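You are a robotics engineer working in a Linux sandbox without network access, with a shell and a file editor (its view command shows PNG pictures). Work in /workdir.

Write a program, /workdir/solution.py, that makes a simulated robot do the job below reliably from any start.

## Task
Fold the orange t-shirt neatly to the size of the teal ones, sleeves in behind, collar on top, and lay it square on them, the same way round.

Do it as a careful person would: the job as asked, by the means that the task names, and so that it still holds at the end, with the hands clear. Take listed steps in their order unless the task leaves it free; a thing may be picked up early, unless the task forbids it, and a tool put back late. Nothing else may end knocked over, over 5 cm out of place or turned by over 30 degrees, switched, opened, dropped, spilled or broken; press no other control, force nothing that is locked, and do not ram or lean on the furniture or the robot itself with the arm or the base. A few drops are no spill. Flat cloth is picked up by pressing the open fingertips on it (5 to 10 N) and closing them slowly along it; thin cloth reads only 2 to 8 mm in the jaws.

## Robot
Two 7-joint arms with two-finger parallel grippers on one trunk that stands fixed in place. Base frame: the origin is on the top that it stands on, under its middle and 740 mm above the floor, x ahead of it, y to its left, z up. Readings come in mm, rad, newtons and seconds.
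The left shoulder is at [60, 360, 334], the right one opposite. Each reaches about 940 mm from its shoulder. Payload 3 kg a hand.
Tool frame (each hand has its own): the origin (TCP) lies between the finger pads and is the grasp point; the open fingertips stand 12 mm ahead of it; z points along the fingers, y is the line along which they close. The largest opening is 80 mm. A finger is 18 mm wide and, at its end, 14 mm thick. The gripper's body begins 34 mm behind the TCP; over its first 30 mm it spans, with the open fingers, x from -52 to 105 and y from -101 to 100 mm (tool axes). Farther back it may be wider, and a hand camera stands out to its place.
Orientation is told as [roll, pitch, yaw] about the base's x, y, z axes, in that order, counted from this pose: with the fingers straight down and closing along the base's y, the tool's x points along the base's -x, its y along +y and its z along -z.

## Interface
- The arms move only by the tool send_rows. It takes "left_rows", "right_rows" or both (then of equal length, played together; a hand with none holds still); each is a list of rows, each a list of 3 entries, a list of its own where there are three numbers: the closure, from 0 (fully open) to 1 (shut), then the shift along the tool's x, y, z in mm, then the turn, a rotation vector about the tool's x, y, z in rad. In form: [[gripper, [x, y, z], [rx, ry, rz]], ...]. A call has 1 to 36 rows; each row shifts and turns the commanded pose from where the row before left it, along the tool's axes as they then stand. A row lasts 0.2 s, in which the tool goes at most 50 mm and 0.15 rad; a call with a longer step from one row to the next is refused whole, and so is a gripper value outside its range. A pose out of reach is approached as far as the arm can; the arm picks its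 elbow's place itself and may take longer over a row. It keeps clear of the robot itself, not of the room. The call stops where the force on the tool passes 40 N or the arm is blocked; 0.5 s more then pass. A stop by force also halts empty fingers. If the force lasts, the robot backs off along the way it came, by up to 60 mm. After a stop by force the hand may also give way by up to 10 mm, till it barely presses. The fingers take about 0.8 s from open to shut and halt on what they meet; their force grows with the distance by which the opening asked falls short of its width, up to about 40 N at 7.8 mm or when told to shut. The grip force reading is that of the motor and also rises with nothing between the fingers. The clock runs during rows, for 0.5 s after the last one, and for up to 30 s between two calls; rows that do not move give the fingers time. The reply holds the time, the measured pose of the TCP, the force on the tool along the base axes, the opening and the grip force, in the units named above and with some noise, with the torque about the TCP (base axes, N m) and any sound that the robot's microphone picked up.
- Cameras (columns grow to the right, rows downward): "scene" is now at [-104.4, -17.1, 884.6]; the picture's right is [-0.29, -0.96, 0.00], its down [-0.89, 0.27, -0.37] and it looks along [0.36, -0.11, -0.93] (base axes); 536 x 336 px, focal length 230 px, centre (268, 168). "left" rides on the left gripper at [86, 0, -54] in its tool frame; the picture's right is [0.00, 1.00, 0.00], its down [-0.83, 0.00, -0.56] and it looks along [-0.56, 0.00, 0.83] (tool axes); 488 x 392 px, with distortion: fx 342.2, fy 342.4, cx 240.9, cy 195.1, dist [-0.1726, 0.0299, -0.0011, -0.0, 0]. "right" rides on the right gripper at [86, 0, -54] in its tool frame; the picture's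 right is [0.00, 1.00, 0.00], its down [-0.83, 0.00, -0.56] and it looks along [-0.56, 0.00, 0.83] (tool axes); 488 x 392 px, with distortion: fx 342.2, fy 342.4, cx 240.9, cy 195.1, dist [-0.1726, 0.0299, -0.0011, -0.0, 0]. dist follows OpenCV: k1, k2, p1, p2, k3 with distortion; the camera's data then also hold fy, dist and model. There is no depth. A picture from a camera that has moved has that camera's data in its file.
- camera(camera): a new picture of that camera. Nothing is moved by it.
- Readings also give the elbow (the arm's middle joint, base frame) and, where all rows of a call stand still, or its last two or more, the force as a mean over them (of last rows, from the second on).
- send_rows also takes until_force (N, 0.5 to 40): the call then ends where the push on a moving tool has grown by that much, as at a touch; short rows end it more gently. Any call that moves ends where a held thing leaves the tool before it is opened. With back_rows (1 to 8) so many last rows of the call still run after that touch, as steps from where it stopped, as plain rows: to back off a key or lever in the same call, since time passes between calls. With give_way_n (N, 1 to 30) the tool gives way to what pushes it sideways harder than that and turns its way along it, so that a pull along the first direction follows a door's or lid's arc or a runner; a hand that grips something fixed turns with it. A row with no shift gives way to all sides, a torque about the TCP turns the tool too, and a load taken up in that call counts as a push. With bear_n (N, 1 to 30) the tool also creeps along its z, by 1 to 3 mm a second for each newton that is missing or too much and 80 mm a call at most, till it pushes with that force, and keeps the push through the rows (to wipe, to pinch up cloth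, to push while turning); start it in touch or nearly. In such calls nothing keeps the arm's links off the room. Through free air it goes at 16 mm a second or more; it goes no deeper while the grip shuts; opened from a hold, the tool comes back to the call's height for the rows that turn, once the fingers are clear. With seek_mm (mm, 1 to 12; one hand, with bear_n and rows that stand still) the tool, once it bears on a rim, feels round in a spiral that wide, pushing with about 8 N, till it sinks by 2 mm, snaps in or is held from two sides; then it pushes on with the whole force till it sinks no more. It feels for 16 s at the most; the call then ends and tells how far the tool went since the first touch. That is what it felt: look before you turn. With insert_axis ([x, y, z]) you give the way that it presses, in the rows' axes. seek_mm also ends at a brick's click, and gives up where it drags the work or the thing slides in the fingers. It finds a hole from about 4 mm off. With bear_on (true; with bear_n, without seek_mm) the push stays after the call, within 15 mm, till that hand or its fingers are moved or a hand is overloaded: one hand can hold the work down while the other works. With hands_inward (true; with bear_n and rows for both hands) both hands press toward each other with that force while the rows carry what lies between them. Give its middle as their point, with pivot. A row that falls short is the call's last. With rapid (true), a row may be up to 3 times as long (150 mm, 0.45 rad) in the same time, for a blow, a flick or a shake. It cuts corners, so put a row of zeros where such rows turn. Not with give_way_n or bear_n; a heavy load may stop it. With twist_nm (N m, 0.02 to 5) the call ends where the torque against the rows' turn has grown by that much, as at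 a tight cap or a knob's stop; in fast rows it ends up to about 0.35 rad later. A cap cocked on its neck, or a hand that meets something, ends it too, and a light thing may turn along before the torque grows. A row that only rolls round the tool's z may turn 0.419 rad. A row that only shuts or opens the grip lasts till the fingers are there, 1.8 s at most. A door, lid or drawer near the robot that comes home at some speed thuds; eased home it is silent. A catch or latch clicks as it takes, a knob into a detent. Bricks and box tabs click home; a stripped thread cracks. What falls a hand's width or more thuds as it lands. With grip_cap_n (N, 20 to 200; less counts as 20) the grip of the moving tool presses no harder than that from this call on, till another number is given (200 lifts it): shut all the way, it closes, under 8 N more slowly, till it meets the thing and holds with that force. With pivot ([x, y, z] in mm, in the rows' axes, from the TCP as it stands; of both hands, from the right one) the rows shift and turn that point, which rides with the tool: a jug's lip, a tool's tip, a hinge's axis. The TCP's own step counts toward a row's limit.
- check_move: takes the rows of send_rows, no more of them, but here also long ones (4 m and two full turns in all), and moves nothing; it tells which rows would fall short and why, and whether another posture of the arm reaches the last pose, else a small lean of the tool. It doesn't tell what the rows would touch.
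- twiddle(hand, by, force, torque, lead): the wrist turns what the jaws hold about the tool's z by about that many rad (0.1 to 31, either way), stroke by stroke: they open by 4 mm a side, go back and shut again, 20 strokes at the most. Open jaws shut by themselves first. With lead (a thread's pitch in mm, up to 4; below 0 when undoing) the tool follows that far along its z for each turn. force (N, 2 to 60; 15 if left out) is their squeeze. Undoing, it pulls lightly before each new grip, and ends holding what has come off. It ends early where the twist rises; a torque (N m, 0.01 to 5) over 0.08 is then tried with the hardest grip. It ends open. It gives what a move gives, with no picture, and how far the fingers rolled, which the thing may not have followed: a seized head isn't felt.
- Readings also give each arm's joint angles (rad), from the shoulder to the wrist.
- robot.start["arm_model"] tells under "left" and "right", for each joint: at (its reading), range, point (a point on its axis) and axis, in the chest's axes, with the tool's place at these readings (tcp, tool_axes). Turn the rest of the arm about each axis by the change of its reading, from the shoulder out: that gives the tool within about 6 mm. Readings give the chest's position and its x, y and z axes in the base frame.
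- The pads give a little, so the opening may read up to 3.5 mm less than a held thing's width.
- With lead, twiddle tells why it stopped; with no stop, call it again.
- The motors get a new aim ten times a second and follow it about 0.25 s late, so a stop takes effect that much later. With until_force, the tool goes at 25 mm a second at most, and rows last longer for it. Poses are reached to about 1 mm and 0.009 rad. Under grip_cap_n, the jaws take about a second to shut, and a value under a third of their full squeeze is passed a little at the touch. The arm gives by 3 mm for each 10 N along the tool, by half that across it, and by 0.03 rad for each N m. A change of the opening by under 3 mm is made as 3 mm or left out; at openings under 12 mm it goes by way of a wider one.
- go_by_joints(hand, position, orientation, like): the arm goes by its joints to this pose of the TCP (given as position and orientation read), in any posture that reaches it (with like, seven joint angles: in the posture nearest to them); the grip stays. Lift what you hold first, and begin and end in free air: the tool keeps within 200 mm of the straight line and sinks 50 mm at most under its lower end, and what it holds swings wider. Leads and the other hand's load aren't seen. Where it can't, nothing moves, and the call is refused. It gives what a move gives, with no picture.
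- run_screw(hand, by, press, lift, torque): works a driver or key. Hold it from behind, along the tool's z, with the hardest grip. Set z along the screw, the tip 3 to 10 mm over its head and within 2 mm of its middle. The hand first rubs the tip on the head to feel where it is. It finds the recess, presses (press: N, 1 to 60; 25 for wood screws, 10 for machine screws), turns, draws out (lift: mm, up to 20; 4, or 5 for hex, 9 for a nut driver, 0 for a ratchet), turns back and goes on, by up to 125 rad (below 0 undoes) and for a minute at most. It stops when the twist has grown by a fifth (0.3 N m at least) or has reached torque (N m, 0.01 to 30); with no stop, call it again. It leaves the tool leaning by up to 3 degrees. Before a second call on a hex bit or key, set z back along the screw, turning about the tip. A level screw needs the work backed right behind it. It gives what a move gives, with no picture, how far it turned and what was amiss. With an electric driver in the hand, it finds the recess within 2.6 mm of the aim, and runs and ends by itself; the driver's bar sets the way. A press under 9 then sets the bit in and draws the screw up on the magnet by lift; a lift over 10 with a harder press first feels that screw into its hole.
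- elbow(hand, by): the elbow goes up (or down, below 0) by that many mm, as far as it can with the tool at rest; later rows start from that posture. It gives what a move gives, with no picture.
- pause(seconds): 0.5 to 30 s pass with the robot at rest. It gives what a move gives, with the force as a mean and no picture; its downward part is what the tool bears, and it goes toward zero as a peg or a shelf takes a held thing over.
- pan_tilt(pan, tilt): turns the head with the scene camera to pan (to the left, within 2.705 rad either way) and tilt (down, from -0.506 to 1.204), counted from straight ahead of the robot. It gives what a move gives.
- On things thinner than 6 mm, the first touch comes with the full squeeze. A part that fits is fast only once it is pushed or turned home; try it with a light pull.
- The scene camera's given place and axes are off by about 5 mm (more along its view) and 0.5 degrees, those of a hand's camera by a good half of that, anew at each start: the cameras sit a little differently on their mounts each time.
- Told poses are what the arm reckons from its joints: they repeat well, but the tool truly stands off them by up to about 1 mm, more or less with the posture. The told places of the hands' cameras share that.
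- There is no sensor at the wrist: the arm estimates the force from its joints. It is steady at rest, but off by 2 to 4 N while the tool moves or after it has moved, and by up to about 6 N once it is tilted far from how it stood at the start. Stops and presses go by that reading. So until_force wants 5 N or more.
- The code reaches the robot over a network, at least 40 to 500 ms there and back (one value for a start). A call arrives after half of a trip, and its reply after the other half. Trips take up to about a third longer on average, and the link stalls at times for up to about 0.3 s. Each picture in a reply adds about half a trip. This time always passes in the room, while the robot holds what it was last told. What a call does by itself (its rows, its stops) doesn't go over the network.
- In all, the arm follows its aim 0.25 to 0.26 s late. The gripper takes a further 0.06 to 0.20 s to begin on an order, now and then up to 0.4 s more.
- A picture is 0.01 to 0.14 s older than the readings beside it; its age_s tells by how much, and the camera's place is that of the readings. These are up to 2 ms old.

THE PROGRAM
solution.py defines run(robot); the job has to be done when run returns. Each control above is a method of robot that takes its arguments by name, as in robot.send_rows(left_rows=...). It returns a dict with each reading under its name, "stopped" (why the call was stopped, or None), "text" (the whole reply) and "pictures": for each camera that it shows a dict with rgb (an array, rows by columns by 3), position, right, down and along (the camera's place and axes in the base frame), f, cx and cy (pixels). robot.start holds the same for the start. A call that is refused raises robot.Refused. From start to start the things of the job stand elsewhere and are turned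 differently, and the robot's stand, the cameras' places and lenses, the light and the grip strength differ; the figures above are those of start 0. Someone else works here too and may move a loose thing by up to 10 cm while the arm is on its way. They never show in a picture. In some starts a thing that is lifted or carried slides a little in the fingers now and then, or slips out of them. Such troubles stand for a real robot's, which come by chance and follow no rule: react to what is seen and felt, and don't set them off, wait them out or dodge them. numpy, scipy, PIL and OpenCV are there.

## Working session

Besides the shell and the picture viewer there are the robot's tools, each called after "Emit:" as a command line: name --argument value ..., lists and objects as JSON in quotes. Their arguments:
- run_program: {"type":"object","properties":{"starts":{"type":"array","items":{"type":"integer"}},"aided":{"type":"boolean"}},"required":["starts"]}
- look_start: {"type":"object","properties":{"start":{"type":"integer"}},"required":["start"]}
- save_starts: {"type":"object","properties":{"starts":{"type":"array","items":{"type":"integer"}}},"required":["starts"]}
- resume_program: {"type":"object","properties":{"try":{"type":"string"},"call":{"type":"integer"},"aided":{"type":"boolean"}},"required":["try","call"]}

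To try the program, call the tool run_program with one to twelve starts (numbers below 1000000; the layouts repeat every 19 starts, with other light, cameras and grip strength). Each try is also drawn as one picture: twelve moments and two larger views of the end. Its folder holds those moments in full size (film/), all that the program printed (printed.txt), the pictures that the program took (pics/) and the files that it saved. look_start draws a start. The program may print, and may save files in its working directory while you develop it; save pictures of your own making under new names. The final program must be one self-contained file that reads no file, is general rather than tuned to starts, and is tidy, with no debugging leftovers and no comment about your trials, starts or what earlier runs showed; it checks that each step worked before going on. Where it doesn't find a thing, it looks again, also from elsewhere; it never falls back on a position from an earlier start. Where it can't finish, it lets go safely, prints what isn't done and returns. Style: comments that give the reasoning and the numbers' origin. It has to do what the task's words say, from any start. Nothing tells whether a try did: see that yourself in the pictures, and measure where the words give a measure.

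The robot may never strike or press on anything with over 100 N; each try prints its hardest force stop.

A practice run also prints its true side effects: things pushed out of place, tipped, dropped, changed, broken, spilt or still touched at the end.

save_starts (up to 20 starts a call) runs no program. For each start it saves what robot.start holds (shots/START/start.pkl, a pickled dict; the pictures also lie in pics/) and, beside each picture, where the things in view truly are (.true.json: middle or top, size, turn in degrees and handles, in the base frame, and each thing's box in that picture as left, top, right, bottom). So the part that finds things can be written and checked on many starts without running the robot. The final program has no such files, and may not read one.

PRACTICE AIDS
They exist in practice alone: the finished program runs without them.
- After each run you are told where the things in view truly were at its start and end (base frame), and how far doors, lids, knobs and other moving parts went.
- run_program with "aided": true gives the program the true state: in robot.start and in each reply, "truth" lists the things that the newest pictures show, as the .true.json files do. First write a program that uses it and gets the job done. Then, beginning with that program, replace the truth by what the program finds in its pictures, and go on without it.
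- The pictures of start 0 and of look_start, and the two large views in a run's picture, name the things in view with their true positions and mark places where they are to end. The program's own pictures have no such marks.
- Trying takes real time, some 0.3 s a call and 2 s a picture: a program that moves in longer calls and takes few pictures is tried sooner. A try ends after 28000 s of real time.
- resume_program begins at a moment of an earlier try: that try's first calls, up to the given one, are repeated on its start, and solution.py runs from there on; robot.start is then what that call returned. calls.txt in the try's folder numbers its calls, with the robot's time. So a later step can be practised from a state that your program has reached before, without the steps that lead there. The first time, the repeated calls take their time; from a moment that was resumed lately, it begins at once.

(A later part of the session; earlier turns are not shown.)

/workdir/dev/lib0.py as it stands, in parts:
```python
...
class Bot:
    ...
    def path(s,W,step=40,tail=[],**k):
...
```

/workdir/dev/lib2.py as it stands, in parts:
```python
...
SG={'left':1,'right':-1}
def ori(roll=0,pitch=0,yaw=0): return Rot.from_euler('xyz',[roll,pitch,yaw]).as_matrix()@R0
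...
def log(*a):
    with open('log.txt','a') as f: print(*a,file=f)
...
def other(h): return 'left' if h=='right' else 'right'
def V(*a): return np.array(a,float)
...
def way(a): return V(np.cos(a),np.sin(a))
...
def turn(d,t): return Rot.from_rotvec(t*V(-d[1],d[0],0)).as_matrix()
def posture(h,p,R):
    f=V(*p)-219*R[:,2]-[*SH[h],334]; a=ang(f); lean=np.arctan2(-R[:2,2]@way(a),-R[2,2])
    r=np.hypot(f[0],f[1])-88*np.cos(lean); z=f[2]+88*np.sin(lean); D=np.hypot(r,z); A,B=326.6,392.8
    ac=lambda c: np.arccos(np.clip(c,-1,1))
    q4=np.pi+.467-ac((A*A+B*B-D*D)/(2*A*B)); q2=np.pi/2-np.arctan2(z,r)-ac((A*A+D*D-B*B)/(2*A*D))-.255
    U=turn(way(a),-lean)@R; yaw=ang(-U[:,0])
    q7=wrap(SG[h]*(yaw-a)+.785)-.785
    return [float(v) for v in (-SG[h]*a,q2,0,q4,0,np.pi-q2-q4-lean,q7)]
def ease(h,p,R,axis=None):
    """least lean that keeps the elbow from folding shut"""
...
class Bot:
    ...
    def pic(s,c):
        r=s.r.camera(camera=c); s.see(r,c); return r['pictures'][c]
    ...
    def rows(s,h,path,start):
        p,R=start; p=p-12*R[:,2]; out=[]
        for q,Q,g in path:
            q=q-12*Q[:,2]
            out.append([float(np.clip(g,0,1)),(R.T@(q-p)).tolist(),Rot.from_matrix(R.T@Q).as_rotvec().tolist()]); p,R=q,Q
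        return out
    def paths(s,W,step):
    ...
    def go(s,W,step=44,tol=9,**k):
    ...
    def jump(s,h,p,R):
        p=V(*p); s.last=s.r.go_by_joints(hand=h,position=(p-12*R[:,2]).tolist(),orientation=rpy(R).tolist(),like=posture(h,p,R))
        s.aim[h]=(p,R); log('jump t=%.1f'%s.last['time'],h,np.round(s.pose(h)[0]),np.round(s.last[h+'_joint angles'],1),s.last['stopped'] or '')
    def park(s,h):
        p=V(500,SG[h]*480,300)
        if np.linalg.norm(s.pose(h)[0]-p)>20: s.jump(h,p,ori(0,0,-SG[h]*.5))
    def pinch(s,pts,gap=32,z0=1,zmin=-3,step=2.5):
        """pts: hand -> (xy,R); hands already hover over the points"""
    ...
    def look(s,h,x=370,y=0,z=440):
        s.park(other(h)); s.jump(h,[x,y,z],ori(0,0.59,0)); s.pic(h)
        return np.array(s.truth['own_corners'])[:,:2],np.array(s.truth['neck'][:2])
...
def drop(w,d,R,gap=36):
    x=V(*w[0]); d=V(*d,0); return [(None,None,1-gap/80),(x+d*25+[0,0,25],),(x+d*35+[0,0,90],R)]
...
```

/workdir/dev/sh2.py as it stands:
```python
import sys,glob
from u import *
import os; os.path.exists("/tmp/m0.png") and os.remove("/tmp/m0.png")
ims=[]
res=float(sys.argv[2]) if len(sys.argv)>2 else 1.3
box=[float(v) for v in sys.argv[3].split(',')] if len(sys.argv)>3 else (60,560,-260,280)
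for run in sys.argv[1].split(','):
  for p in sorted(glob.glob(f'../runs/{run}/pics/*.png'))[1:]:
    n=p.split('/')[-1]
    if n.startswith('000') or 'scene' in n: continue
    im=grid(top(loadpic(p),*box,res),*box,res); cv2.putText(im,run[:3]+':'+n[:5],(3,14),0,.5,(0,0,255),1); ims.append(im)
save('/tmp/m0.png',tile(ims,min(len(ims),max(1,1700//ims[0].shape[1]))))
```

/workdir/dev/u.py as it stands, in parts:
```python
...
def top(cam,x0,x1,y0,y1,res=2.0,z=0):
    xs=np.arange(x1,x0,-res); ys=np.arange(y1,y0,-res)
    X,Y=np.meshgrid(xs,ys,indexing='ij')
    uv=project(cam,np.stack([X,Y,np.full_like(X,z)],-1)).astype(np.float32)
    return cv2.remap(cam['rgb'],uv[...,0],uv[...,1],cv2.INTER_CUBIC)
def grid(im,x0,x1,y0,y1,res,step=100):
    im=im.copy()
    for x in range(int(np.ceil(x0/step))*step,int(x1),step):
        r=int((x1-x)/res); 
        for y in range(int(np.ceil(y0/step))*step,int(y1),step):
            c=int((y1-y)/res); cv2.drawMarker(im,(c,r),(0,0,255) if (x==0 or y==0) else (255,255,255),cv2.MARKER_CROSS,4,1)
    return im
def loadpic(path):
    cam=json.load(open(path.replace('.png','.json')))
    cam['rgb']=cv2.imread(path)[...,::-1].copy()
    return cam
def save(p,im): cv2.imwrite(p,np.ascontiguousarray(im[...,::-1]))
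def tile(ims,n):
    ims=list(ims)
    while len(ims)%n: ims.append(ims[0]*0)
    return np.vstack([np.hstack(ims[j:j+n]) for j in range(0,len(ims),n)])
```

View /workdir/start0/pics/000_scene.png

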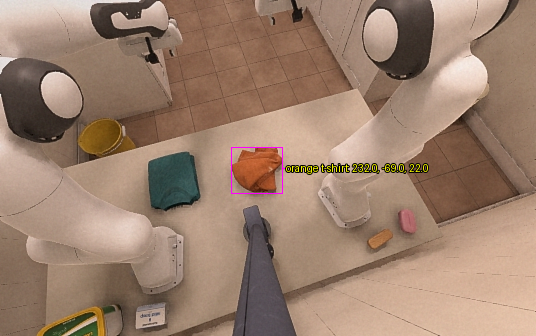

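```bash
cd /workdir; cat dev/kin.py; cat dev/e14.py; tail -12 runs/021_start13/log.txt | cut -c1-200; tail -5 runs/021_start13/calls.txt | cut -c1-150; python3 -c "
import pickle
s=pickle.load(open('shots/13/start.pkl','rb'))
for j in s['arm_model']['left']['joints'] if 'joints' in s['arm_model']['left'] else s['arm_model']['left'].items(): print(j)
"
```

```text
import numpy as np, pickle
from scipy.spatial.transform import Rotation as Rot
from lib0 import ori,rpy
def rot(a,t):
    K=np.array([[0,-a[2],a[1]],[a[2],0,-a[0]],[-a[1],a[0],0]]); return np.eye(3)+np.sin(t)*K+(1-np.cos(t))*K@K
class Arm:
    def __init__(s,start,h):
        m=start['arm_model'][h]; c=np.array(start['chest position'])
        s.at=np.array(m['at']); s.lo,s.hi=np.array(m['range']).T
        s.pt=np.array(m['point'])+c; s.ax=np.array(m['axis']); s.ax/=np.linalg.norm(s.ax,axis=1)[:,None]
        s.tcp=np.array(m['tcp'])+c; s.R=np.array(m['tool_axes']).T
    def fk(s,q):
        R=np.eye(3); t=np.zeros(3); P=[];A=[]
        for i in range(7):
            P.append(R@s.pt[i]+t); A.append(R@s.ax[i])
            r=rot(s.ax[i],q[i]-s.at[i]); t=t+R@(s.pt[i]-r@s.pt[i]); R=R@r
        return R@s.tcp+t,R@s.R,np.array(P),np.array(A)
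if __name__=='__main__':
    d=pickle.load(open('../shots/0/start.pkl','rb'))
    np.set_printoptions(precision=2,suppress=True)
    for h in('left','right'):
        a=Arm(d,h); p,R,P,A=a.fk(np.zeros(7)); print(h,p,R,P,A,sep='\n')
    a=Arm(d,'right')
    print(a.fk([0.698, 0.286, 0.145, 2.812, -0.681, 0.056, 1.52])[:3])
def job(robot):
    b=Bot(robot); h='right'
    x,R=b.pose(h); y0=rpy(R)[2]; d0=np.array([-np.sin(y0),np.cos(y0)])
    b.go({h:[(None,None,.3),(x+[30,0,90],None)]},tol=30)
    h='left'; use(b,h)
    look1(b,h,y=170,z=400)
    R=level(h,x,y0)
    p=x[:2]+d0*5
    jump(b,h,[*p,120],R)
    press(b,h,p,R,.25,11,2)
    c=p-d0*85; C=np.array([300,484.]); d=np.array([np.sin(.38),np.cos(.38)]); c1=C-d*240; W=[]
    for f in np.linspace(0,1,9)[1:]:
        y=y0+(-.38-y0)*f; q=c+(c1-c)*f+85*np.array([-np.sin(y),np.cos(y)])
        W.append(tip(h,[*q,16],y))
    b.go({h:W},step=30); b.pic('scene')
    e=C+d*85
    b.go({h:[tip(h,[*(C-d*140),60],-.38),tip(h,[*(C-d*90),85],-.38),tip(h,[*(C-d*30),72],-.38)]},step=25); b.pic('scene')
    b.go({h:[tip(h,[*e,58],-.38),(None,None,.3),tip(h,[*e,150],-.38)]},step=25)
    b.go({h:[([420,480,380],ori(0,.75,0))]},tol=50); b.pic(h)
t=153.1 r=3 n=14 r [468.2  26.5  14.5] e2 F[1.5, 0.9, -0.2] g36.2 el[ 178. -135.  540.] 
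t=154.3 r=5 n=3 r [468.2  28.    2.8] e2 F[1.2, 0.0, 3.0] g36.2 el[ 183. -132.  533.] 
t=159.9 r=22 n=1 r [468.1  28.5   2.8] e2 F[0.4, -0.4, 3.1] g5.3 el[ 183. -132.  533.] 
t=167.1 r=41 n=31 r [227.   19.1 159. ] e1 F[0.2, 0.9, -1.9] g36.2 el[ 124. -333.  653.] 
t=169.7 r=2 n=9 r [ 420.7 -480.1  329.4] e1 F[0.3, -0.5, 1.4] g36.2 el[ -48. -591.  538.] 
t=172.9 r=3 n=12 l [370.5  -0.5 380.1] e1 F[0.3, -0.7, -1.4] g35.8 el[133. 301. 647.] 
pic left [[273, 31, 31], [305, 24, 32], [341, 26, 14], [366, 50, 15]] [237.0, 29.0, 2.0] 0.27 50.0
55 159.9 s send_rows
56 167.1 s send_rows
57 169.7 s send_rows
58 172.9 s send_rows
59 173.1 s camera
('at', [-0.00611, -0.04939, -0.01361, 2.3267, -0.00087, 0.86429, -0.02042])
('range', [[-2.86234, 2.86234], [-1.72788, 1.72788], [-2.86234, 2.86234], [0.10472, 3.03687], [-2.86234, 2.86234], [-0.57596, 3.12414], [-3.64774, 2.07694]])
('point', [[60.0, 360.0, 0.0], [60.0, 360.0, 0.0], [44.4, 359.9, 315.6], [126.8, 361.5, 319.7], [472.3, 368.2, 133.2], [472.3, 368.2, 133.2], [560.3, 369.9, 26.2]])
('axis', [[0.0, 0.0, -1.0], [-0.0062, 1.0, 0.0], [0.0495, 0.0003, -0.9988], [-0.0198, 0.9998, -0.0007], [-0.7605, -0.0146, 0.6492], [-0.0192, 0.9998, 0.0], [0.0, 0.0, 1.0]])
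('slides', [False, False, False, False, False, False, False])
('tcp', [560.3, 369.9, -73.8])
('tool_axes', [[-1.0, 0.0012, 0.0], [0.0012, 1.0, 0.0], [0.0, 0.0, -1.0]])
```

```bash
cd /workdir/dev; python3 sh2.py 018_start13,020_start13,021_start13,025_start13 1.6 20,560,-240,260; ls ../runs/021_start13/pics
```

```text
075_right.json
075_right.png
084_left.json
084_left.png
```

View /tmp/m0.png

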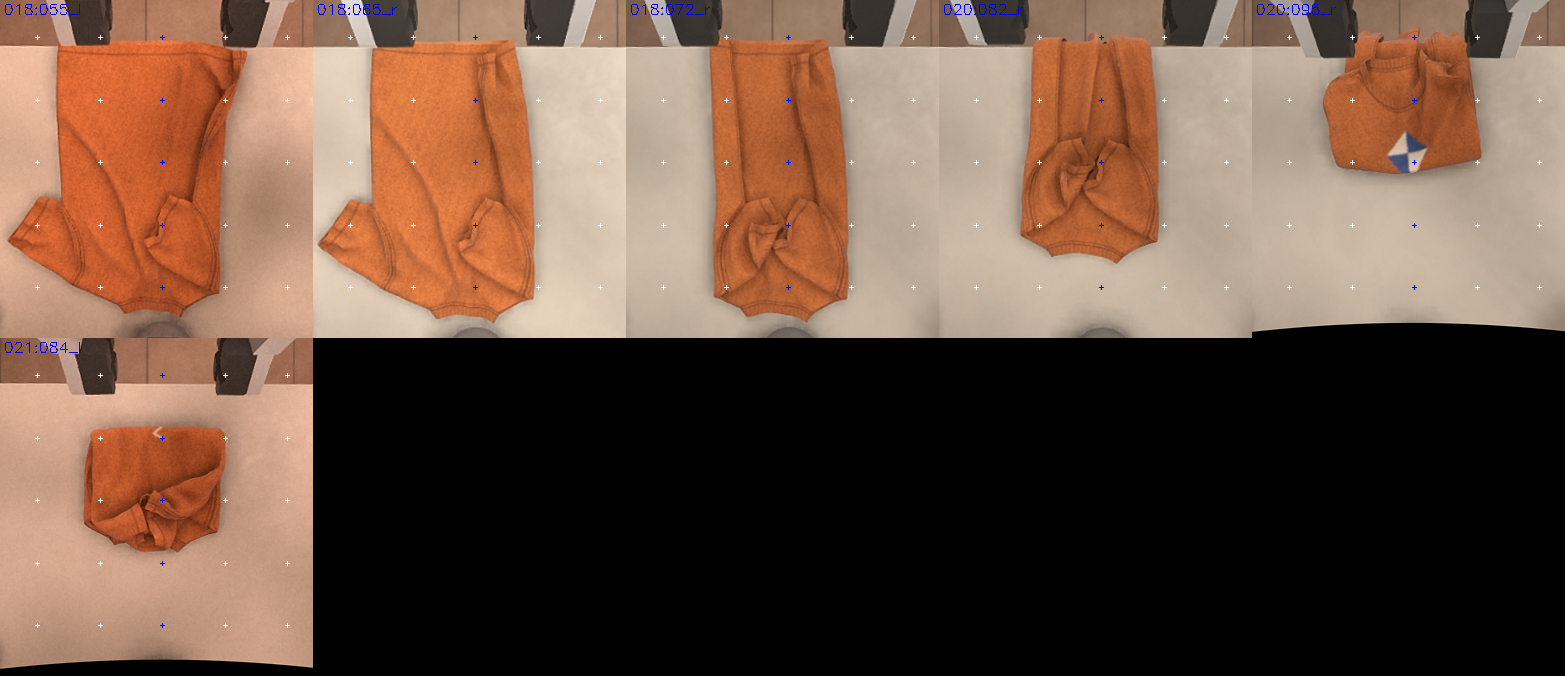

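```bash
cd /workdir; sed -i 's/np.pi-q2-q4-lean,q7/np.pi-q2-q4+lean,q7/' dev/lib2.py
cat > dev/e16.py <<'E'
def job(robot):
    b=Bot(robot); h='left'; R=ori()
    p=V(330,108)
    b.jump(h,[*p,120],R); b.pinch({h:(p,R)},gap=56)
    C=V(300,484); a=-.38; e=C+85*way(a+np.pi/2)
    def P(x,y,z,yaw): return ([x,y,z],ease(h,[x,y,z],ori(0,0,yaw),way(yaw+np.pi/2)))
    b.go({h:[P(330,130,20,0),P(320,260,30,0),P(318,330,75,0),P(318,390,100,0)]},step=25); b.pic('scene')
    b.go({h:[P(320,460,90,-.1),P(328,520,75,-.28)]},step=25); b.pic('scene')
    b.go({h:[P(*e,54,a),(None,None,.3),P(*(e+15*way(a+np.pi/2)),80,a),P(*e,150,a)]},step=25)
    b.jump(h,[400,480,380],ori(0,.75,0)); b.pic(h)
E
cat dev/lib2.py dev/e16.py > solution.py
cat > dev/v.py <<'E'
import sys,glob,os
from u import *
# v.py RUN[,RUN] res box z [first]: rectified hand pictures, plus zoomed scene pictures
os.path.exists("/tmp/m0.png") and os.remove("/tmp/m0.png")
res=float(sys.argv[2]); box=[float(v) for v in sys.argv[3].split(',')]; z=float(sys.argv[4]) if len(sys.argv)>4 else 0
first=int(sys.argv[5]) if len(sys.argv)>5 else 1
ims=[]
for run in sys.argv[1].split(','):
  for d in sorted(glob.glob(f'/workdir/runs/{run}*')):
    ps=sorted(glob.glob(f'{d}/pics/*.png'))
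    ps=[p for p in ps if not p.split('/')[-1].startswith('000')]
    for p in ps[first:]:
      n=p.split('/')[-1]
      im=grid(top(loadpic(p),*box,res,z),*box,res); cv2.putText(im,d.split('/')[-1].replace('_start','/')+':'+n[:5],(3,14),0,.5,(0,0,255),1); ims.append(im)
save('/tmp/m0.png',tile(ims,min(len(ims),max(1,1700//ims[0].shape[1]))))
E
```

```text
(no output)
```

Emit:
resume_program --try "021_start13" --call 59 --aided true

```text
start 13: the program ran to its end; ended at 192 s after 11 calls; force stops 0; side effects: none; picture: runs/028_start13/film.png
truly, at the start (base frame, mm): orange t-shirt middle [288.0, 42.0, 22.0], its own corners (two of the hem, then the upper outer ends) [[326.0, 82.0, 3.0], [286.0, 35.0, 2.0], [234.0, 87.0, 1.0], [371.0, -49.0, 2.0]], the middle of its top edge [258.0, -8.0, 2.0], 22% lying open; folded teal t-shirt middle [300.0, 484.0, 31.0], turned 68.0 degrees; folded teal t-shirt middle [290.0, 480.0, 10.0], turned 66.0 degrees
truly, at the end (base frame, mm): orange t-shirt middle [315.0, 472.0, 53.0], its own corners (two of the hem, then the upper outer ends) [[260.0, 502.0, 71.0], [294.0, 484.0, 71.0], [317.0, 483.0, 53.0], [349.0, 503.0, 55.0]], the middle of its top edge [227.0, 504.0, 43.0], 26% lying open; folded teal t-shirt middle [299.0, 493.0, 31.0], turned 71.0 degrees
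```

```bash
cd /workdir/dev; cut -c1-170 ../runs/028_start13/log.txt; python3 v.py 028 1.1 100,520,230,680 42 0
```

```text
jump t=175.7 left [330. 108. 120.] [ 0.7 -0.1  0.   2.8  0.   0.4  0.7] 
t=176.9 r=4 n=3 l [331. 108.  14.] e1 F0 g55.8 q[ 0.7  0.3  0.   2.8 -0.1  0.1  0.8] 
t=178.3 r=10 n=3 l [331. 107.   7.] e6 F15 g55.4 q[ 0.7  0.3  0.   2.8 -0.1  0.   0.8] 
t=180.4 r=18 n=1 l [332. 106.   7.] e6 F18 g6.8 q[ 0.7  0.3  0.   2.8 -0.1  0.   0.8] 
t=184.0 r=28 n=15 l [318. 390. 101.] e1 F-1 g6.4 q[-0.2 -0.1  0.1  2.9 -0.   0.8 -0.1] 
pic scene [[252, 340, 63], [288, 337, 55], [312, 348, 37], [339, 369, 51]] [217.0, 371.0, 40.0] 0.21 133.0
t=186.0 r=19 n=6 l [328. 520.  75.] e0 F1 g6.4 q[-0.4 -0.  -0.2  2.9 -0.3  0.4 -0.5] 
pic scene [[254, 457, 72], [289, 437, 79], [316, 445, 56], [348, 468, 54]] [226.0, 467.0, 43.0] 0.24 109.0
t=188.8 r=19 n=8 l [332. 563. 150.] e0 F-0 g55.6 q[-0.5 -0.3 -0.1  2.9 -0.1  0.6 -0.9] 
jump t=191.5 left [400. 480. 380.] [-0.4 -0.1  0.2  2.  -0.2  1.9 -0.2] 
pic left [[260, 502, 71], [294, 484, 71], [317, 483, 53], [349, 503, 55]] [227.0, 504.0, 43.0] 0.26 85.0
```

View /tmp/m0.png

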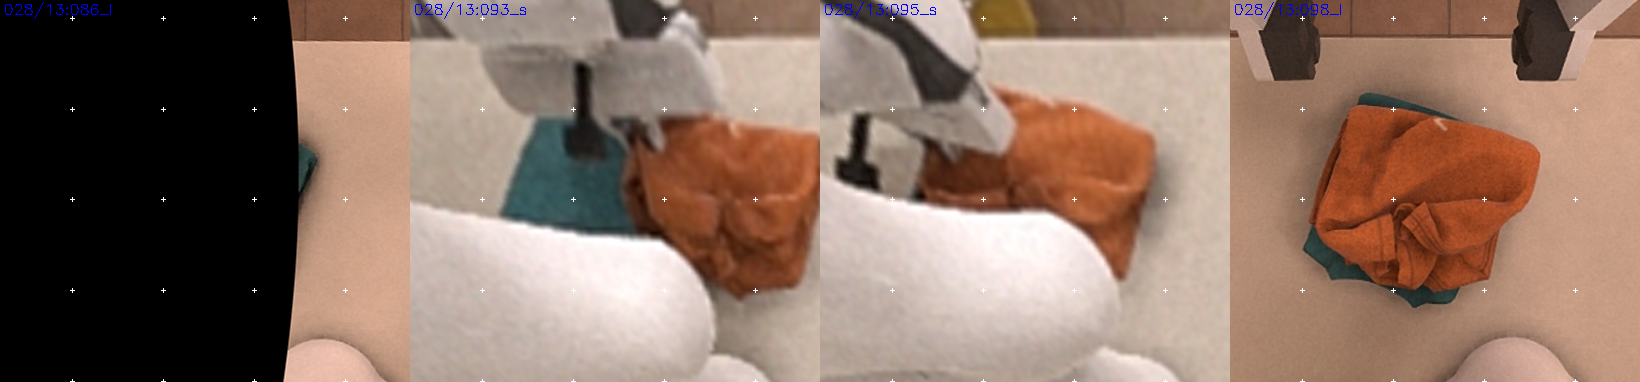

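View /workdir/runs/028_start13/film.png

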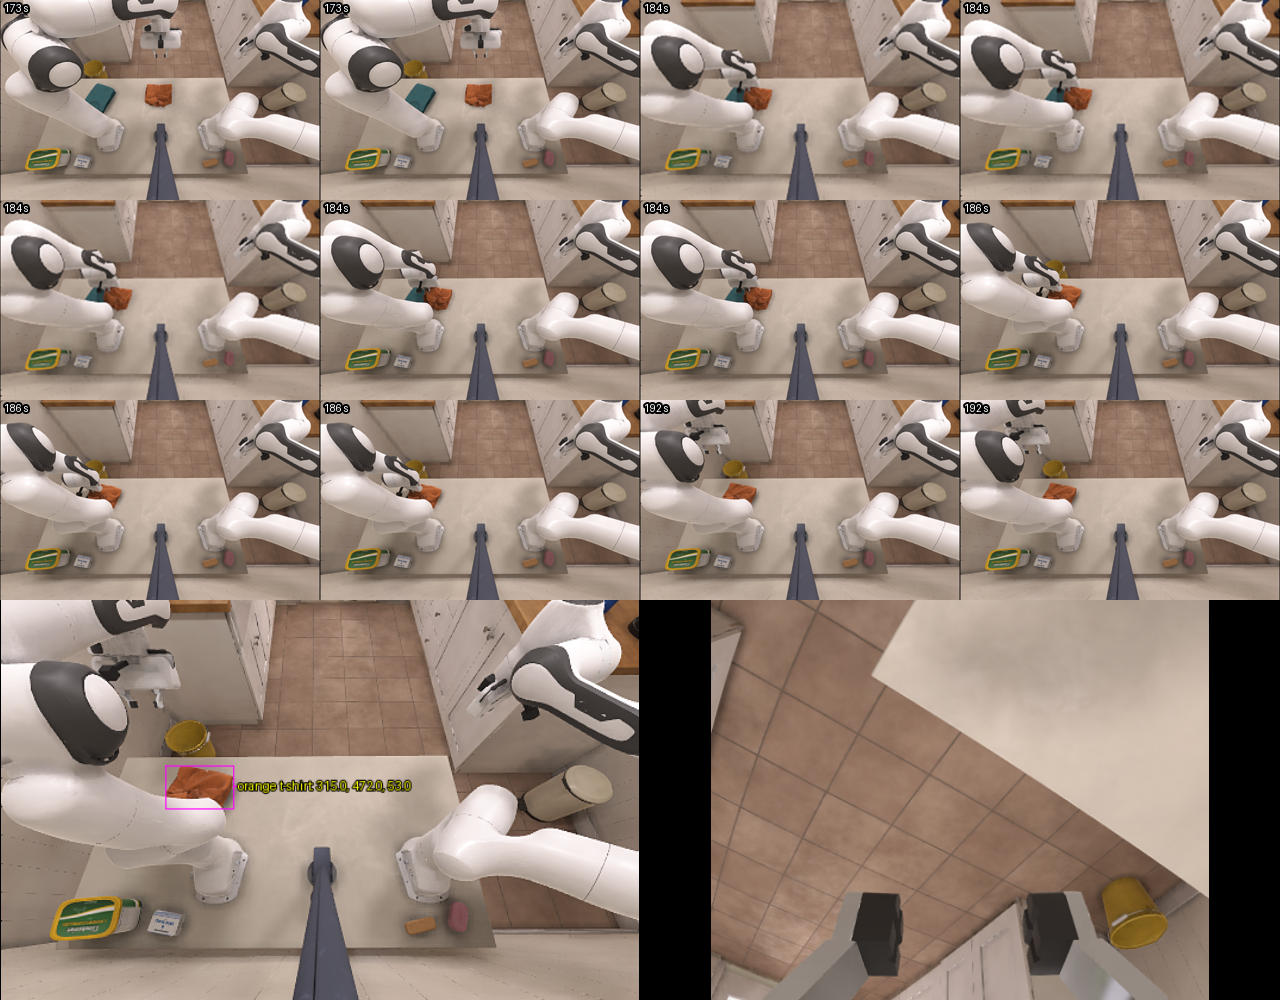

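```bash
cd /workdir/dev; python3 v.py 027 1.2 100,600,-260,280 0 0; tail -22 ../runs/027_start13/log.txt | cut -c1-150; tail -25 ../runs/027_start13/calls.txt | tr '\n' ';'; cat e11.py | head -40
```

```text
t=79.3 r=2 n=3 r [451.  12.  14.] e1 F-1 g40.4 q[ 0.7  0.5  0.   2.2 -0.   0.4  0.8] 
t=80.5 r=4 n=3 r [451.  12.   3.] e2 F4 g40.4 q[ 0.7  0.6  0.   2.2 -0.   0.3  0.8] 
t=86.2 r=28 n=1 r [451.  13.   3.] e2 F4 g3.8 q[ 0.7  0.6  0.   2.2 -0.   0.4  0.8] 
t=89.5 r=18 n=11 r [569.  12.  90.] e1 F-1 g39.8 q[ 0.6  0.6  0.   1.9 -0.   0.7  0.6] 
jump t=92.2 right [ 500. -480.  301.] [-0.3 -0.2 -0.   2.4 -0.   1.  -0.8] 
jump t=95.1 left [400.  -0. 440.] [-0.2  0.2  0.9  1.6  0.3  1.8  0.8] 
pic left [[504, 157, -166], [505, -121, -170], [327, -209, 6], [334, 236, 5]] [248.0, 16.0, 3.0] 0.6 23.0
jump t=98.1 left [ 358. -183.  110.] [ 1.1  0.5  0.   2.  -0.   0.7  1.1] 
t=99.3 r=3 n=3 l [ 358. -183.   14.] e1 F0 g31.8 q[ 1.1  0.7  0.   1.9 -0.   0.5  1.1] 
t=100.6 r=5 n=3 l [ 358. -184.    3.] e2 F4 g31.8 q[ 1.1  0.7  0.   1.9 -0.   0.5  1.1] 
t=106.2 r=28 n=1 l [ 358. -184.    3.] e2 F5 g4.0 q[ 1.1  0.7  0.   1.9 -0.   0.5  1.1] 
t=111.2 r=28 n=20 l [358.  51. 132.] e1 F-1 g36.2 q[ 0.1  0.   0.7  2.6 -0.   0.5  0.8] 
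jump t=114.2 left [500. 480. 300.] [-0.3 -0.2 -0.   2.4 -0.   1.  -0.8] 
jump t=117.1 right [400.   0. 440.] [-0.1  0.1  0.9  1.6  0.3  1.8  0.7] 
pic right [[503, 157, -166], [500, -139, -133], [351, 59, 17], [334, 236, 5]] [248.0, 15.0, 2.0] 0.48 29.0
jump t=120.1 right [364. 210. 109.] [ 1.1  0.6  0.   1.8 -0.   0.7  1.1] 
t=121.3 r=2 n=3 r [364. 210.  14.] e0 F1 g32.3 q[ 1.1  0.8  0.   1.8 -0.   0.6  1.1] 
t=122.6 r=6 n=3 r [364. 210.   2.] e1 F4 g32.3 q[ 1.1  0.8  0.   1.8 -0.   0.6  1.1] 
t=124.2 r=9 n=1 r [365. 210.   2.] e2 F3 g2.3 q[ 1.1  0.8  0.   1.8 -0.   0.6  1.1] 
t=129.3 r=26 n=20 r [364. -30. 132.] e1 F-1 g36.2 q[ 0.3  0.1  0.5  2.6 -0.1  0.5  0.9] 
jump t=131.9 right [400.  -0. 440.] [-0.1  0.1  0.9  1.6  0.3  1.9  0.7] 
pic right [[503, 174, -132], [496, -129, -137], [352, 62, 15], [347, 6, 40]] [251.0, 21.0, 2.0] 0.36 47.0
24 75.3 s send_rows;25 75.5 s camera;26 78.1 s go_by_joints;27 79.3 s send_rows;28 80.5 s send_rows;29 86.2 s send_rows;30 89.5 s send_rows;31 92.2 s go_by_joints;32 95.1 s go_by_joints;33 95.3 s camera;34 98.1 s go_by_joints;35 99.3 s send_rows;36 100.6 s send_rows;37 106.2 s send_rows;38 111.2 s send_rows;39 114.2 s go_by_joints;40 117.1 s go_by_joints;41 117.2 s camera;42 120.1 s go_by_joints;43 121.3 s send_rows;44 122.6 s send_rows;45 124.2 s send_rows;46 129.3 s send_rows;47 131.9 s go_by_joints;48 132.0 s camera;def job(robot):
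    b=Bot(robot); d=(1,.0); h='right'; R=ori(0,0,0)
    b.pinch({h:((455,28),R)},g=.5,thick=3)
    b.go({h:[([460,28,10],None),([550,20,8],None),(None,None,.5),([550,20,80],None)]},step=25)
    cs,nk=look1(b,h)
    P={h:np.array([nk[0]+30,nk[1]-5+sg*80]) for h,sg in SG.items()}
    R={h:turn((0,-sg),.1)@turn(d,.08)@ori(0,0,-sg*np.pi/2) for h,sg in SG.items()}
    b.go({h:[([330,13+sg*170,250],R[h])] for h,sg in SG.items()})
    b.pinch({h:(P[h],R[h]) for h in SG},via={h:[([260,13+sg*90,120],R[h]),([*(P[h]+[20,0]),70],turn(d,.2)@R[h])] for h,sg in SG.items()},g=.55,thick=4,hover=30)
    W={h:fold(P[h]-[80,0],R[h],d,168,40,.55,12) for h in SG}
    for h in SG:
        W[h][0]=([*(P[h]+[-5,0]),70],turn(d,.35)@R[h]); W[h][1]=([*(P[h]+[0,0]),150],turn(d,.35)@R[h]); W[h][2]=([*(P[h]+[30,0]),180],turn(d,.4)@R[h])
    b.go({h:w[:3] for h,w in W.items()},step=35,tol=20); b.pic('scene')
    b.go({h:w[3:]+[(None,None,.55),(np.array(w[-1][0])+[25,0,25],None),(np.array(w[-1][0])+[35,SG[h]*40,120],R[h])] for h,w in W.items()},step=35)
    use(b,'right'); look1(b,'right',z=380)
```

View /tmp/m0.png

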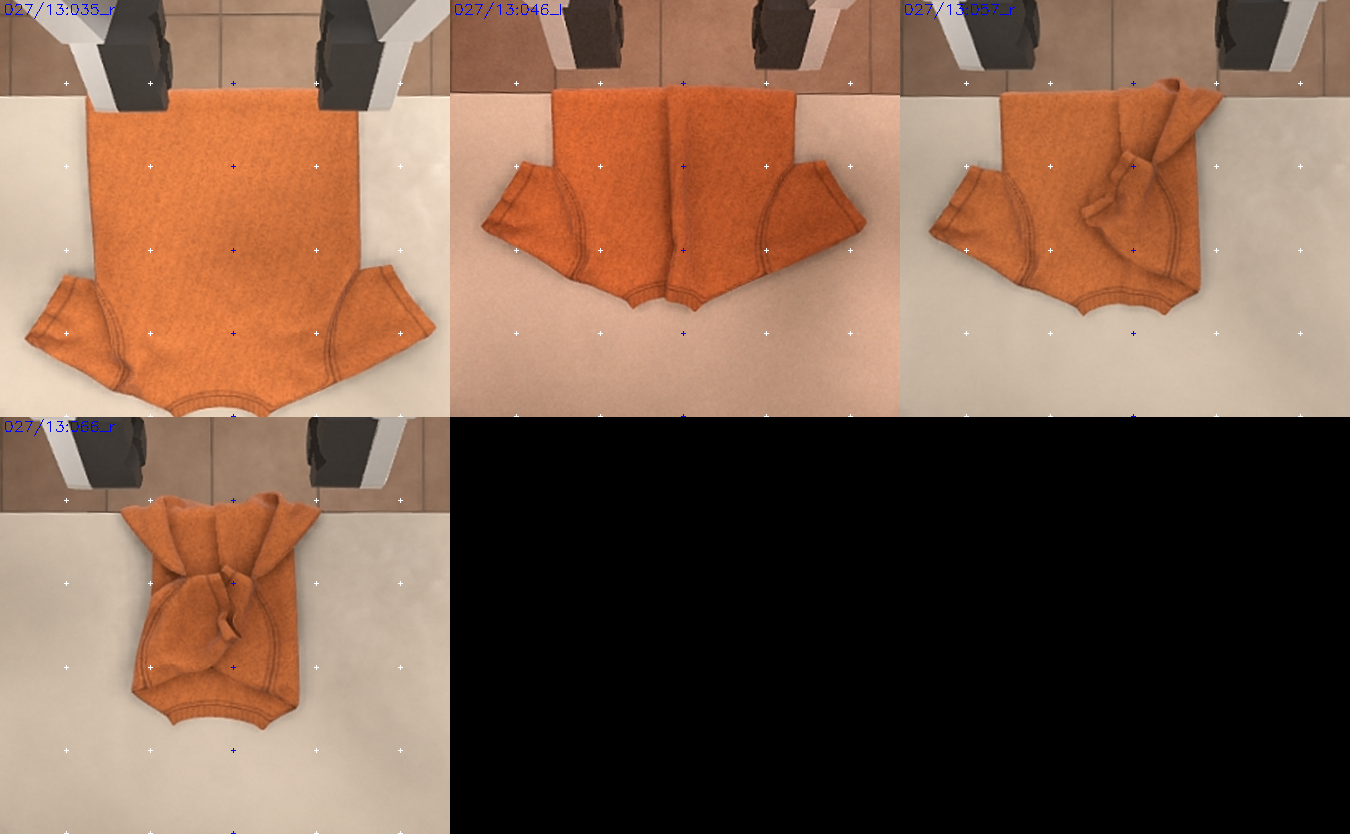

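```bash
cd /workdir; cat > dev/e17.py <<'E'
def job(robot):
    b=Bot(robot)
    def O(h,yaw,px,py):
        sg=SG[h]; return turn((1,0),px)@turn((0,sg),py)@ori(0,0,-sg*yaw)
    for yaw in (1.57,1.3,1.0,.7,.35,0,-.4):
        for h in SG: b.park(h)
        for h in SG: b.jump(h,[330,SG[h]*190,250],O(h,yaw,0,0))
        for px,py in ((0,0),(0,.25),(.25,0),(.25,.25),(.5,0),(.5,.25),(.5,.5),(.75,.3)):
            out=[]
            for z in (5,200):
                best=None
                for x in (190,160,135,110,85):
                    W={h:[([240,SG[h]*110,z+60],O(h,yaw,px,py)),([x,SG[h]*80,z],)] for h in SG}
                    P=b.paths(W,1e4); r=robot.check_move(**{h+'_rows':b.rows(h,P[h],b.aim[h]) for h in W})
                    if 'every row is in reach' in r['text'] and 'short' not in r['text']: best=x
                    else: why=r['text'][:230].replace('\n',' '); break
                out.append(best)
            log('RES',yaw,px,py,out,why if (px,py) in ((0,0),(.5,.25)) else '')
E
cat dev/lib2.py dev/e17.py > solution.py
```

```text
(no output)
```

Emit:
run_program --starts '[13]' --aided true

```text
start 13: the program crashed; ended at 10 s after 14 calls; force stops 0; side effects: none; picture: runs/029_start13/film.png
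truly, at the start (base frame, mm): orange t-shirt middle [288.0, 42.0, 22.0], its own corners (two of the hem, then the upper outer ends) [[326.0, 82.0, 3.0], [286.0, 35.0, 2.0], [234.0, 87.0, 1.0], [371.0, -49.0, 2.0]], the middle of its top edge [258.0, -8.0, 2.0], 22% lying open; folded teal t-shirt middle [300.0, 484.0, 31.0], turned 68.0 degrees; folded teal t-shirt middle [290.0, 480.0, 10.0], turned 66.0 degrees
truly, at the end (base frame, mm): orange t-shirt middle [288.0, 42.0, 22.0], its own corners (two of the hem, then the upper outer ends) [[326.0, 82.0, 3.0], [286.0, 35.0, 2.0], [234.0, 87.0, 1.0], [371.0, -49.0, 2.0]], the middle of its top edge [258.0, -8.0, 2.0], 22% lying open; folded teal t-shirt middle [300.0, 484.0, 31.0], turned 68.0 degrees; folded teal t-shirt middle [290.0, 480.0, 10.0], turned 66.0 degrees
Traceback (most recent call last):
  File "solution.py", line 118, in run
    try: job(robot)
         ~~~^^^^^^^
  File "solution.py", line 137, in job
    log('RES',yaw,px,py,out,why if (px,py) in ((0,0),(.5,.25)) else '')
                            ^^^
UnboundLocalError: cannot access local variable 'why' where it is not associated with a value
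```

```bash
cd /workdir; grep RES runs/029_start13/log.txt | cut -c1-260
```

```text
(no output)
```

```bash
cd /workdir; sed -i "s/            out=\[\]/            out=[]; why=''/" dev/e17.py; cat dev/lib2.py dev/e17.py > solution.py
```

```text
(no output)
```

Emit:
run_program --starts '[13]' --aided true

```text
start 13: the program ran to its end; ended at 132 s after 538 calls; force stops 0; side effects: none; picture: runs/030_start13/film.png
truly, at the start (base frame, mm): orange t-shirt middle [288.0, 42.0, 22.0], its own corners (two of the hem, then the upper outer ends) [[326.0, 82.0, 3.0], [286.0, 35.0, 2.0], [234.0, 87.0, 1.0], [371.0, -49.0, 2.0]], the middle of its top edge [258.0, -8.0, 2.0], 22% lying open; folded teal t-shirt middle [300.0, 484.0, 31.0], turned 68.0 degrees; folded teal t-shirt middle [290.0, 480.0, 10.0], turned 66.0 degrees
truly, at the end (base frame, mm): orange t-shirt middle [288.0, 42.0, 22.0], its own corners (two of the hem, then the upper outer ends) [[326.0, 82.0, 3.0], [286.0, 35.0, 2.0], [234.0, 87.0, 1.0], [371.0, -49.0, 2.0]], the middle of its top edge [258.0, -8.0, 2.0], 22% lying open; folded teal t-shirt middle [300.0, 484.0, 31.0], turned 68.0 degrees; folded teal t-shirt middle [290.0, 480.0, 10.0], turned 66.0 degrees
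```

```bash
cd /workdir; grep RES runs/030_start13/log.txt | cut -c1-200
```

```text
RES 1.57 0 0 [85, 85] 
RES 1.57 0 0.25 [85, 160] 
RES 1.57 0.25 0 [85, 85] 
RES 1.57 0.25 0.25 [160, 110] 
RES 1.57 0.5 0 [85, 85] 
RES 1.57 0.5 0.25 [110, 85] left hand would fall short: row 2 (row 2: the arm would meet the other arm; short by 22.0 mm and 0.0 rad; another posture of the arm reaches the last pose)
RES 1.57 0.5 0.5 [85, 160] 
RES 1.57 0.75 0.3 [85, 85] 
RES 1.3 0 0 [85, 85] 
RES 1.3 0 0.25 [85, 160] 
RES 1.3 0.25 0 [85, 85] 
RES 1.3 0.25 0.25 [190, 110] 
RES 1.3 0.5 0 [85, 85] 
RES 1.3 0.5 0.25 [110, 85] left hand would fall short: row 2 (row 2: the arm would meet the other arm; short by 12.0 mm and 0.0 rad; another posture of the arm reaches the last pose)
RES 1.3 0.5 0.5 [85, 160] 
RES 1.3 0.75 0.3 [85, 85] 
RES 1.0 0 0 [110, 85] left hand would fall short: row 2 (row 2: the arm would meet the robot's body; short by 23.0 mm and 0.0 rad; no clear posture reaches the last pose from here; it does with the to
RES 1.0 0 0.25 [110, 160] 
RES 1.0 0.25 0 [110, 85] 
RES 1.0 0.25 0.25 [190, 110] 
RES 1.0 0.5 0 [85, 85] 
RES 1.0 0.5 0.25 [110, 85] left hand would fall short: row 2 (row 2: the arm would meet the other arm; short by 22.0 mm and 0.0 rad; another posture of the arm reaches the last pose)
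RES 1.0 0.5 0.5 [85, 160] 
RES 1.0 0.75 0.3 [85, 85] 
RES 0.7 0 0 [110, 85] left hand would fall short: row 2 (row 2: the arm would meet the robot's body; short by 21.0 mm and 0.0 rad; no clear posture reaches the last pose from here; it does with the to
RES 0.7 0 0.25 [110, 160] 
RES 0.7 0.25 0 [110, 85] 
RES 0.7 0.25 0.25 [None, 110] 
RES 0.7 0.5 0 [85, 85] 
RES 0.7 0.5 0.25 [110, 85] left hand would fall short: row 2 (row 2: the arm would meet the other arm; short by 22.0 mm and 0.0 rad; another posture of the arm reaches the last pose)
RES 0.7 0.5 0.5 [85, 160] 
RES 0.7 0.75 0.3 [85, 85] 
RES 0.35 0 0 [85, 85] 
RES 0.35 0 0.25 [85, 160] 
RES 0.35 0.25 0 [85, 85] 
RES 0.35 0.25 0.25 [160, 110] 
RES 0.35 0.5 0 [85, 85] 
RES 0.35 0.5 0.25 [110, 85] left hand would fall short: row 2 (row 2: the arm would meet the other arm; short by 22.0 mm and 0.0 rad; another posture of the arm reaches the last pose)
RES 0.35 0.5 0.5 [85, 160] 
RES 0.35 0.75 0.3 [85, 85] 
RES 0 0 0 [85, 85] 
RES 0 0 0.25 [85, 160] 
RES 0 0.25 0 [85, 85] 
RES 0 0.25 0.25 [190, 110] 
RES 0 0.5 0 [85, 85] 
RES 0 0.5 0.25 [110, 85] left hand would fall short: row 2 (row 2: the arm would meet the other arm; short by 12.0 mm and 0.0 rad; another posture of the arm reaches the last pose)
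RES 0 0.5 0.5 [85, 160] 
RES 0 0.75 0.3 [85, 85] 
RES -0.4 0 0 [135, 85] left hand would fall short: row 2 (row 2: the arm would meet the robot's body; short by 6.0 mm and 0.0 rad; no clear posture reaches the last pose from here; it does with the to
RES -0.4 0 0.25 [85, 160] 
RES -0.4 0.25 0 [85, 85] 
RES -0.4 0.25 0.25 [None, 110] 
RES -0.4 0.5 0 [85, 85] 
RES -0.4 0.5 0.25 [85, 85] 
RES -0.4 0.5 0.5 [85, 160] 
RES -0.4 0.75 0.3 [85, 85] 
```

```bash
cd /workdir; cat > dev/e17.py <<'E'
def job(robot):
    b=Bot(robot)
    def O(h,yaw,px,py):
        sg=SG[h]; return turn((1,0),px)@turn((0,sg),py)@ori(0,0,-sg*yaw)
    for yaw,px,py in ((1.57,0,0),(1.57,.25,0),(1.57,.5,0),(1.4,.25,.1),(1.57,0,.12)):
        for h in SG: b.park(h)
        for h in SG: b.jump(h,[300,SG[h]*170,250],O(h,yaw,px,py))
        log('RES try',yaw,px,py)
        try:
            for x,z in ((200,130),(130,40),(90,15),(90,120),(110,230)):
                b.go({h:[([x,SG[h]*80,z],)] for h in SG},tol=5); log('RES ok',x,z)
        except Short: log('RES fail',x,z)
        try: b.go({h:[([300,SG[h]*170,250],)] for h in SG},tol=30)
        except Short: pass
E
cat dev/lib2.py dev/e17.py > solution.py
```

```text
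(no output)
```

Emit:
run_program --starts '[13]' --aided true

```text
start 13: the program ran to its end; ended at 107 s after 42 calls; force stops 1, the hardest at 40 N; side effects: pressed on back wall with the arm or base; picture: runs/031_start13/film.png
truly, at the start (base frame, mm): orange t-shirt middle [288.0, 42.0, 22.0], its own corners (two of the hem, then the upper outer ends) [[326.0, 82.0, 3.0], [286.0, 35.0, 2.0], [234.0, 87.0, 1.0], [371.0, -49.0, 2.0]], the middle of its top edge [258.0, -8.0, 2.0], 22% lying open; folded teal t-shirt middle [300.0, 484.0, 31.0], turned 68.0 degrees; folded teal t-shirt middle [290.0, 480.0, 10.0], turned 66.0 degrees
truly, at the end (base frame, mm): orange t-shirt middle [285.0, 42.0, 20.0], its own corners (two of the hem, then the upper outer ends) [[326.0, 82.0, 3.0], [286.0, 35.0, 2.0], [234.0, 87.0, 1.0], [370.0, -49.0, 1.0]], the middle of its top edge [257.0, -8.0, 2.0], 22% lying open; nail brush middle [-160.0, -310.0, 17.0], turned 102.0 degrees; bar of soap middle [-135.0, -440.0, 15.0], turned 160.0 degrees
```

```bash
cd /workdir; grep -B2 "RES fail" runs/031_start13/log.txt | cut -c1-330; grep RES runs/031_start13/log.txt | tr '\n' ';'
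```

```text
t=16.8 r=2 n=2 l [129.  79.  39.] e46 F1 g80.0 q[-0.6 -0.2  2.3  2.9  1.2  0.2 -1.1] r [110. -80.  27.] e24 F1 g80.0 q[ 1.7  0.2 -0.   3.   0.9  0.  -0.8] 
SHORT ["left hand out of reach, approached as far as the arm can: row 1 (row 1: the arm would meet the robot's body; short by 22.0 mm and 0.0 rad)"]
RES fail 90 15
--
t=57.3 r=13 n=2 l [108.  80.  26.] e22 F0 g79.9 q[ 2.7 -1.  -2.1  2.8 -1.2  0.6  0.2] r [108. -80.  26.] e21 F0 g80.0 q[ 1.1  0.2  0.2  2.8  1.   0.5 -1.3] stopped in row 2 (left hand): the force on the tool passed its limit a
SHORT []
RES fail 90 15
--
t=75.5 r=4 n=3 l [142.  80.  55.] e20 F-0 g80.0 q[ 1.3  0.   0.1  2.9  1.1  0.3 -1.1] r [130. -80.  40.] e0 F1 g80.0 q[ 0.2  0.2  1.1  3.   0.9  0.1 -1. ] 
SHORT ['left hand out of reach, approached as far as the arm can: row 3 (row 3: the arm would meet the other arm; short by 20.0 mm and 0.0 rad)']
RES fail 130 40
--
t=102.3 r=6 n=3 l [87. 87. 92.] e29 F-2 g80.0 q[ 0.5 -0.6  1.4  3.   1.5  0.6 -1. ] r [ 90. -80.  97.] e23 F-2 g80.0 q[ 0.5 -0.6  1.4  3.   1.4  0.5 -1. ] stopped in row 3 (left hand): the arm was blocked (upper arm on someth
SHORT []
RES fail 90 120
RES try 1.57 0 0;RES ok 200 130;RES ok 130 40;RES fail 90 15;RES try 1.57 0.25 0;RES ok 200 130;RES ok 130 40;RES ok 90 15;RES ok 90 120;RES ok 110 230;RES try 1.57 0.5 0;RES ok 200 130;RES ok 130 40;RES fail 90 15;RES try 1.4 0.25 0.1;RES ok 200 130;RES fail 130 40;RES try 1.57 0 0.12;RES ok 200 130;RES ok 130 40;RES ok 90 15;RES fail 90 120;
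```

```bash
cd /workdir; cat > dev/e18.py <<'E'
def job(robot):
    b=Bot(robot); R=ori(); yc=20
    for sg,p in ((1,V(468,116)),(-1,V(468,-88))):
        h='left' if sg<0 else 'right'; d=V(0,-sg)
        b.park(other(h))
        b.jump(h,[*p,110],R); b.pinch({h:(p,R)},gap=36)
        W=[([468,p[1]+sg*10,30],R),([462,p[1]+sg*15,70],R),([462,yc+sg*95,90],turn(d,.3)@R),([465,yc+sg*45,70],turn(d,.6)@R),([470,yc+sg*15,42],turn(d,.65)@R)]
        b.go({h:W+drop(W[-1],d,R)},step=25)
    b.look(h,x=400)
    b.park(h)
    R={h:ori(0,0,-sg*np.pi/2) for h,sg in SG.items()}; P={'left':V(281,100),'right':V(264,-60)}
    for h in SG: b.jump(h,[330,yc+SG[h]*150,200],R[h])
    b.go({h:[([*P[h],90],)] for h in SG})
    b.pinch({h:(P[h],R[h]) for h in SG},gap=56)
    def two(pts,**k): b.go({h:[([x,yc+sg*80,z],turn((1,0),t)@R[h]) for x,z,t in pts] for h,sg in SG.items()},**k)
    two([(270,60,0),(265,200,0),(250,300,0),(240,230,0)],step=30); b.pic('scene')
    two([(270,200,0),(350,170,.2),(410,110,.45),(452,45,.6)],step=30)
    b.go({h:[(None,None,.45),(b.aim[h][0]+[25,0,25],),(b.aim[h][0]+[35,SG[h]*30,110],R[h])] for h in SG})
    b.look('right',x=400)
E
cat dev/lib2.py dev/e18.py > solution.py
```

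```text
(no output)
```

Emit:
resume_program --try "027_start13" --call 48 --aided true

```text
start 13: the program ran to its end; ended at 153 s after 11 calls; force stops 0; side effects: kite tee is still touched; picture: runs/032_start13/film.png
truly, at the start (base frame, mm): orange t-shirt middle [288.0, 42.0, 22.0], its own corners (two of the hem, then the upper outer ends) [[326.0, 82.0, 3.0], [286.0, 35.0, 2.0], [234.0, 87.0, 1.0], [371.0, -49.0, 2.0]], the middle of its top edge [258.0, -8.0, 2.0], 22% lying open; folded teal t-shirt middle [300.0, 484.0, 31.0], turned 68.0 degrees; folded teal t-shirt middle [290.0, 480.0, 10.0], turned 66.0 degrees
truly, at the end (base frame, mm): orange t-shirt middle [427.0, 18.0, -21.0], its own corners (two of the hem, then the upper outer ends) [[501.0, 109.0, -147.0], [501.0, -116.0, -159.0], [367.0, 59.0, 13.0], [368.0, 7.0, 34.0]], the middle of its top edge [260.0, 20.0, 2.0], 34% lying open
```

```bash
cd /workdir/dev; grep -v jump ../runs/032_start13/log.txt | sed 's/q\[[^]]*\]//g' | cut -c1-150; python3 v.py 032 1.0 150,600,-200,220 0 0
```

```text
t=135.8 r=2 n=3 r [468. 116.  15.] e1 F0 g36.2  
t=137.0 r=6 n=3 r [469. 117.   5.] e5 F10 g36.4  
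t=138.4 r=9 n=1 r [470. 116.   6.] e5 F9 g2.0  
t=143.5 r=41 n=20 r [471.  -0. 132.] e1 F-1 g35.9  
t=150.6 r=4 n=3 l [468. -88.  15.] e1 F0 g36.2  
t=151.8 r=13 n=3 l [469. -89.   5.] e4 F9 g36.5  
t=153.1 r=14 n=1 l [468. -87.   3.] e2 F6 g0.0  
ABORT empty
```

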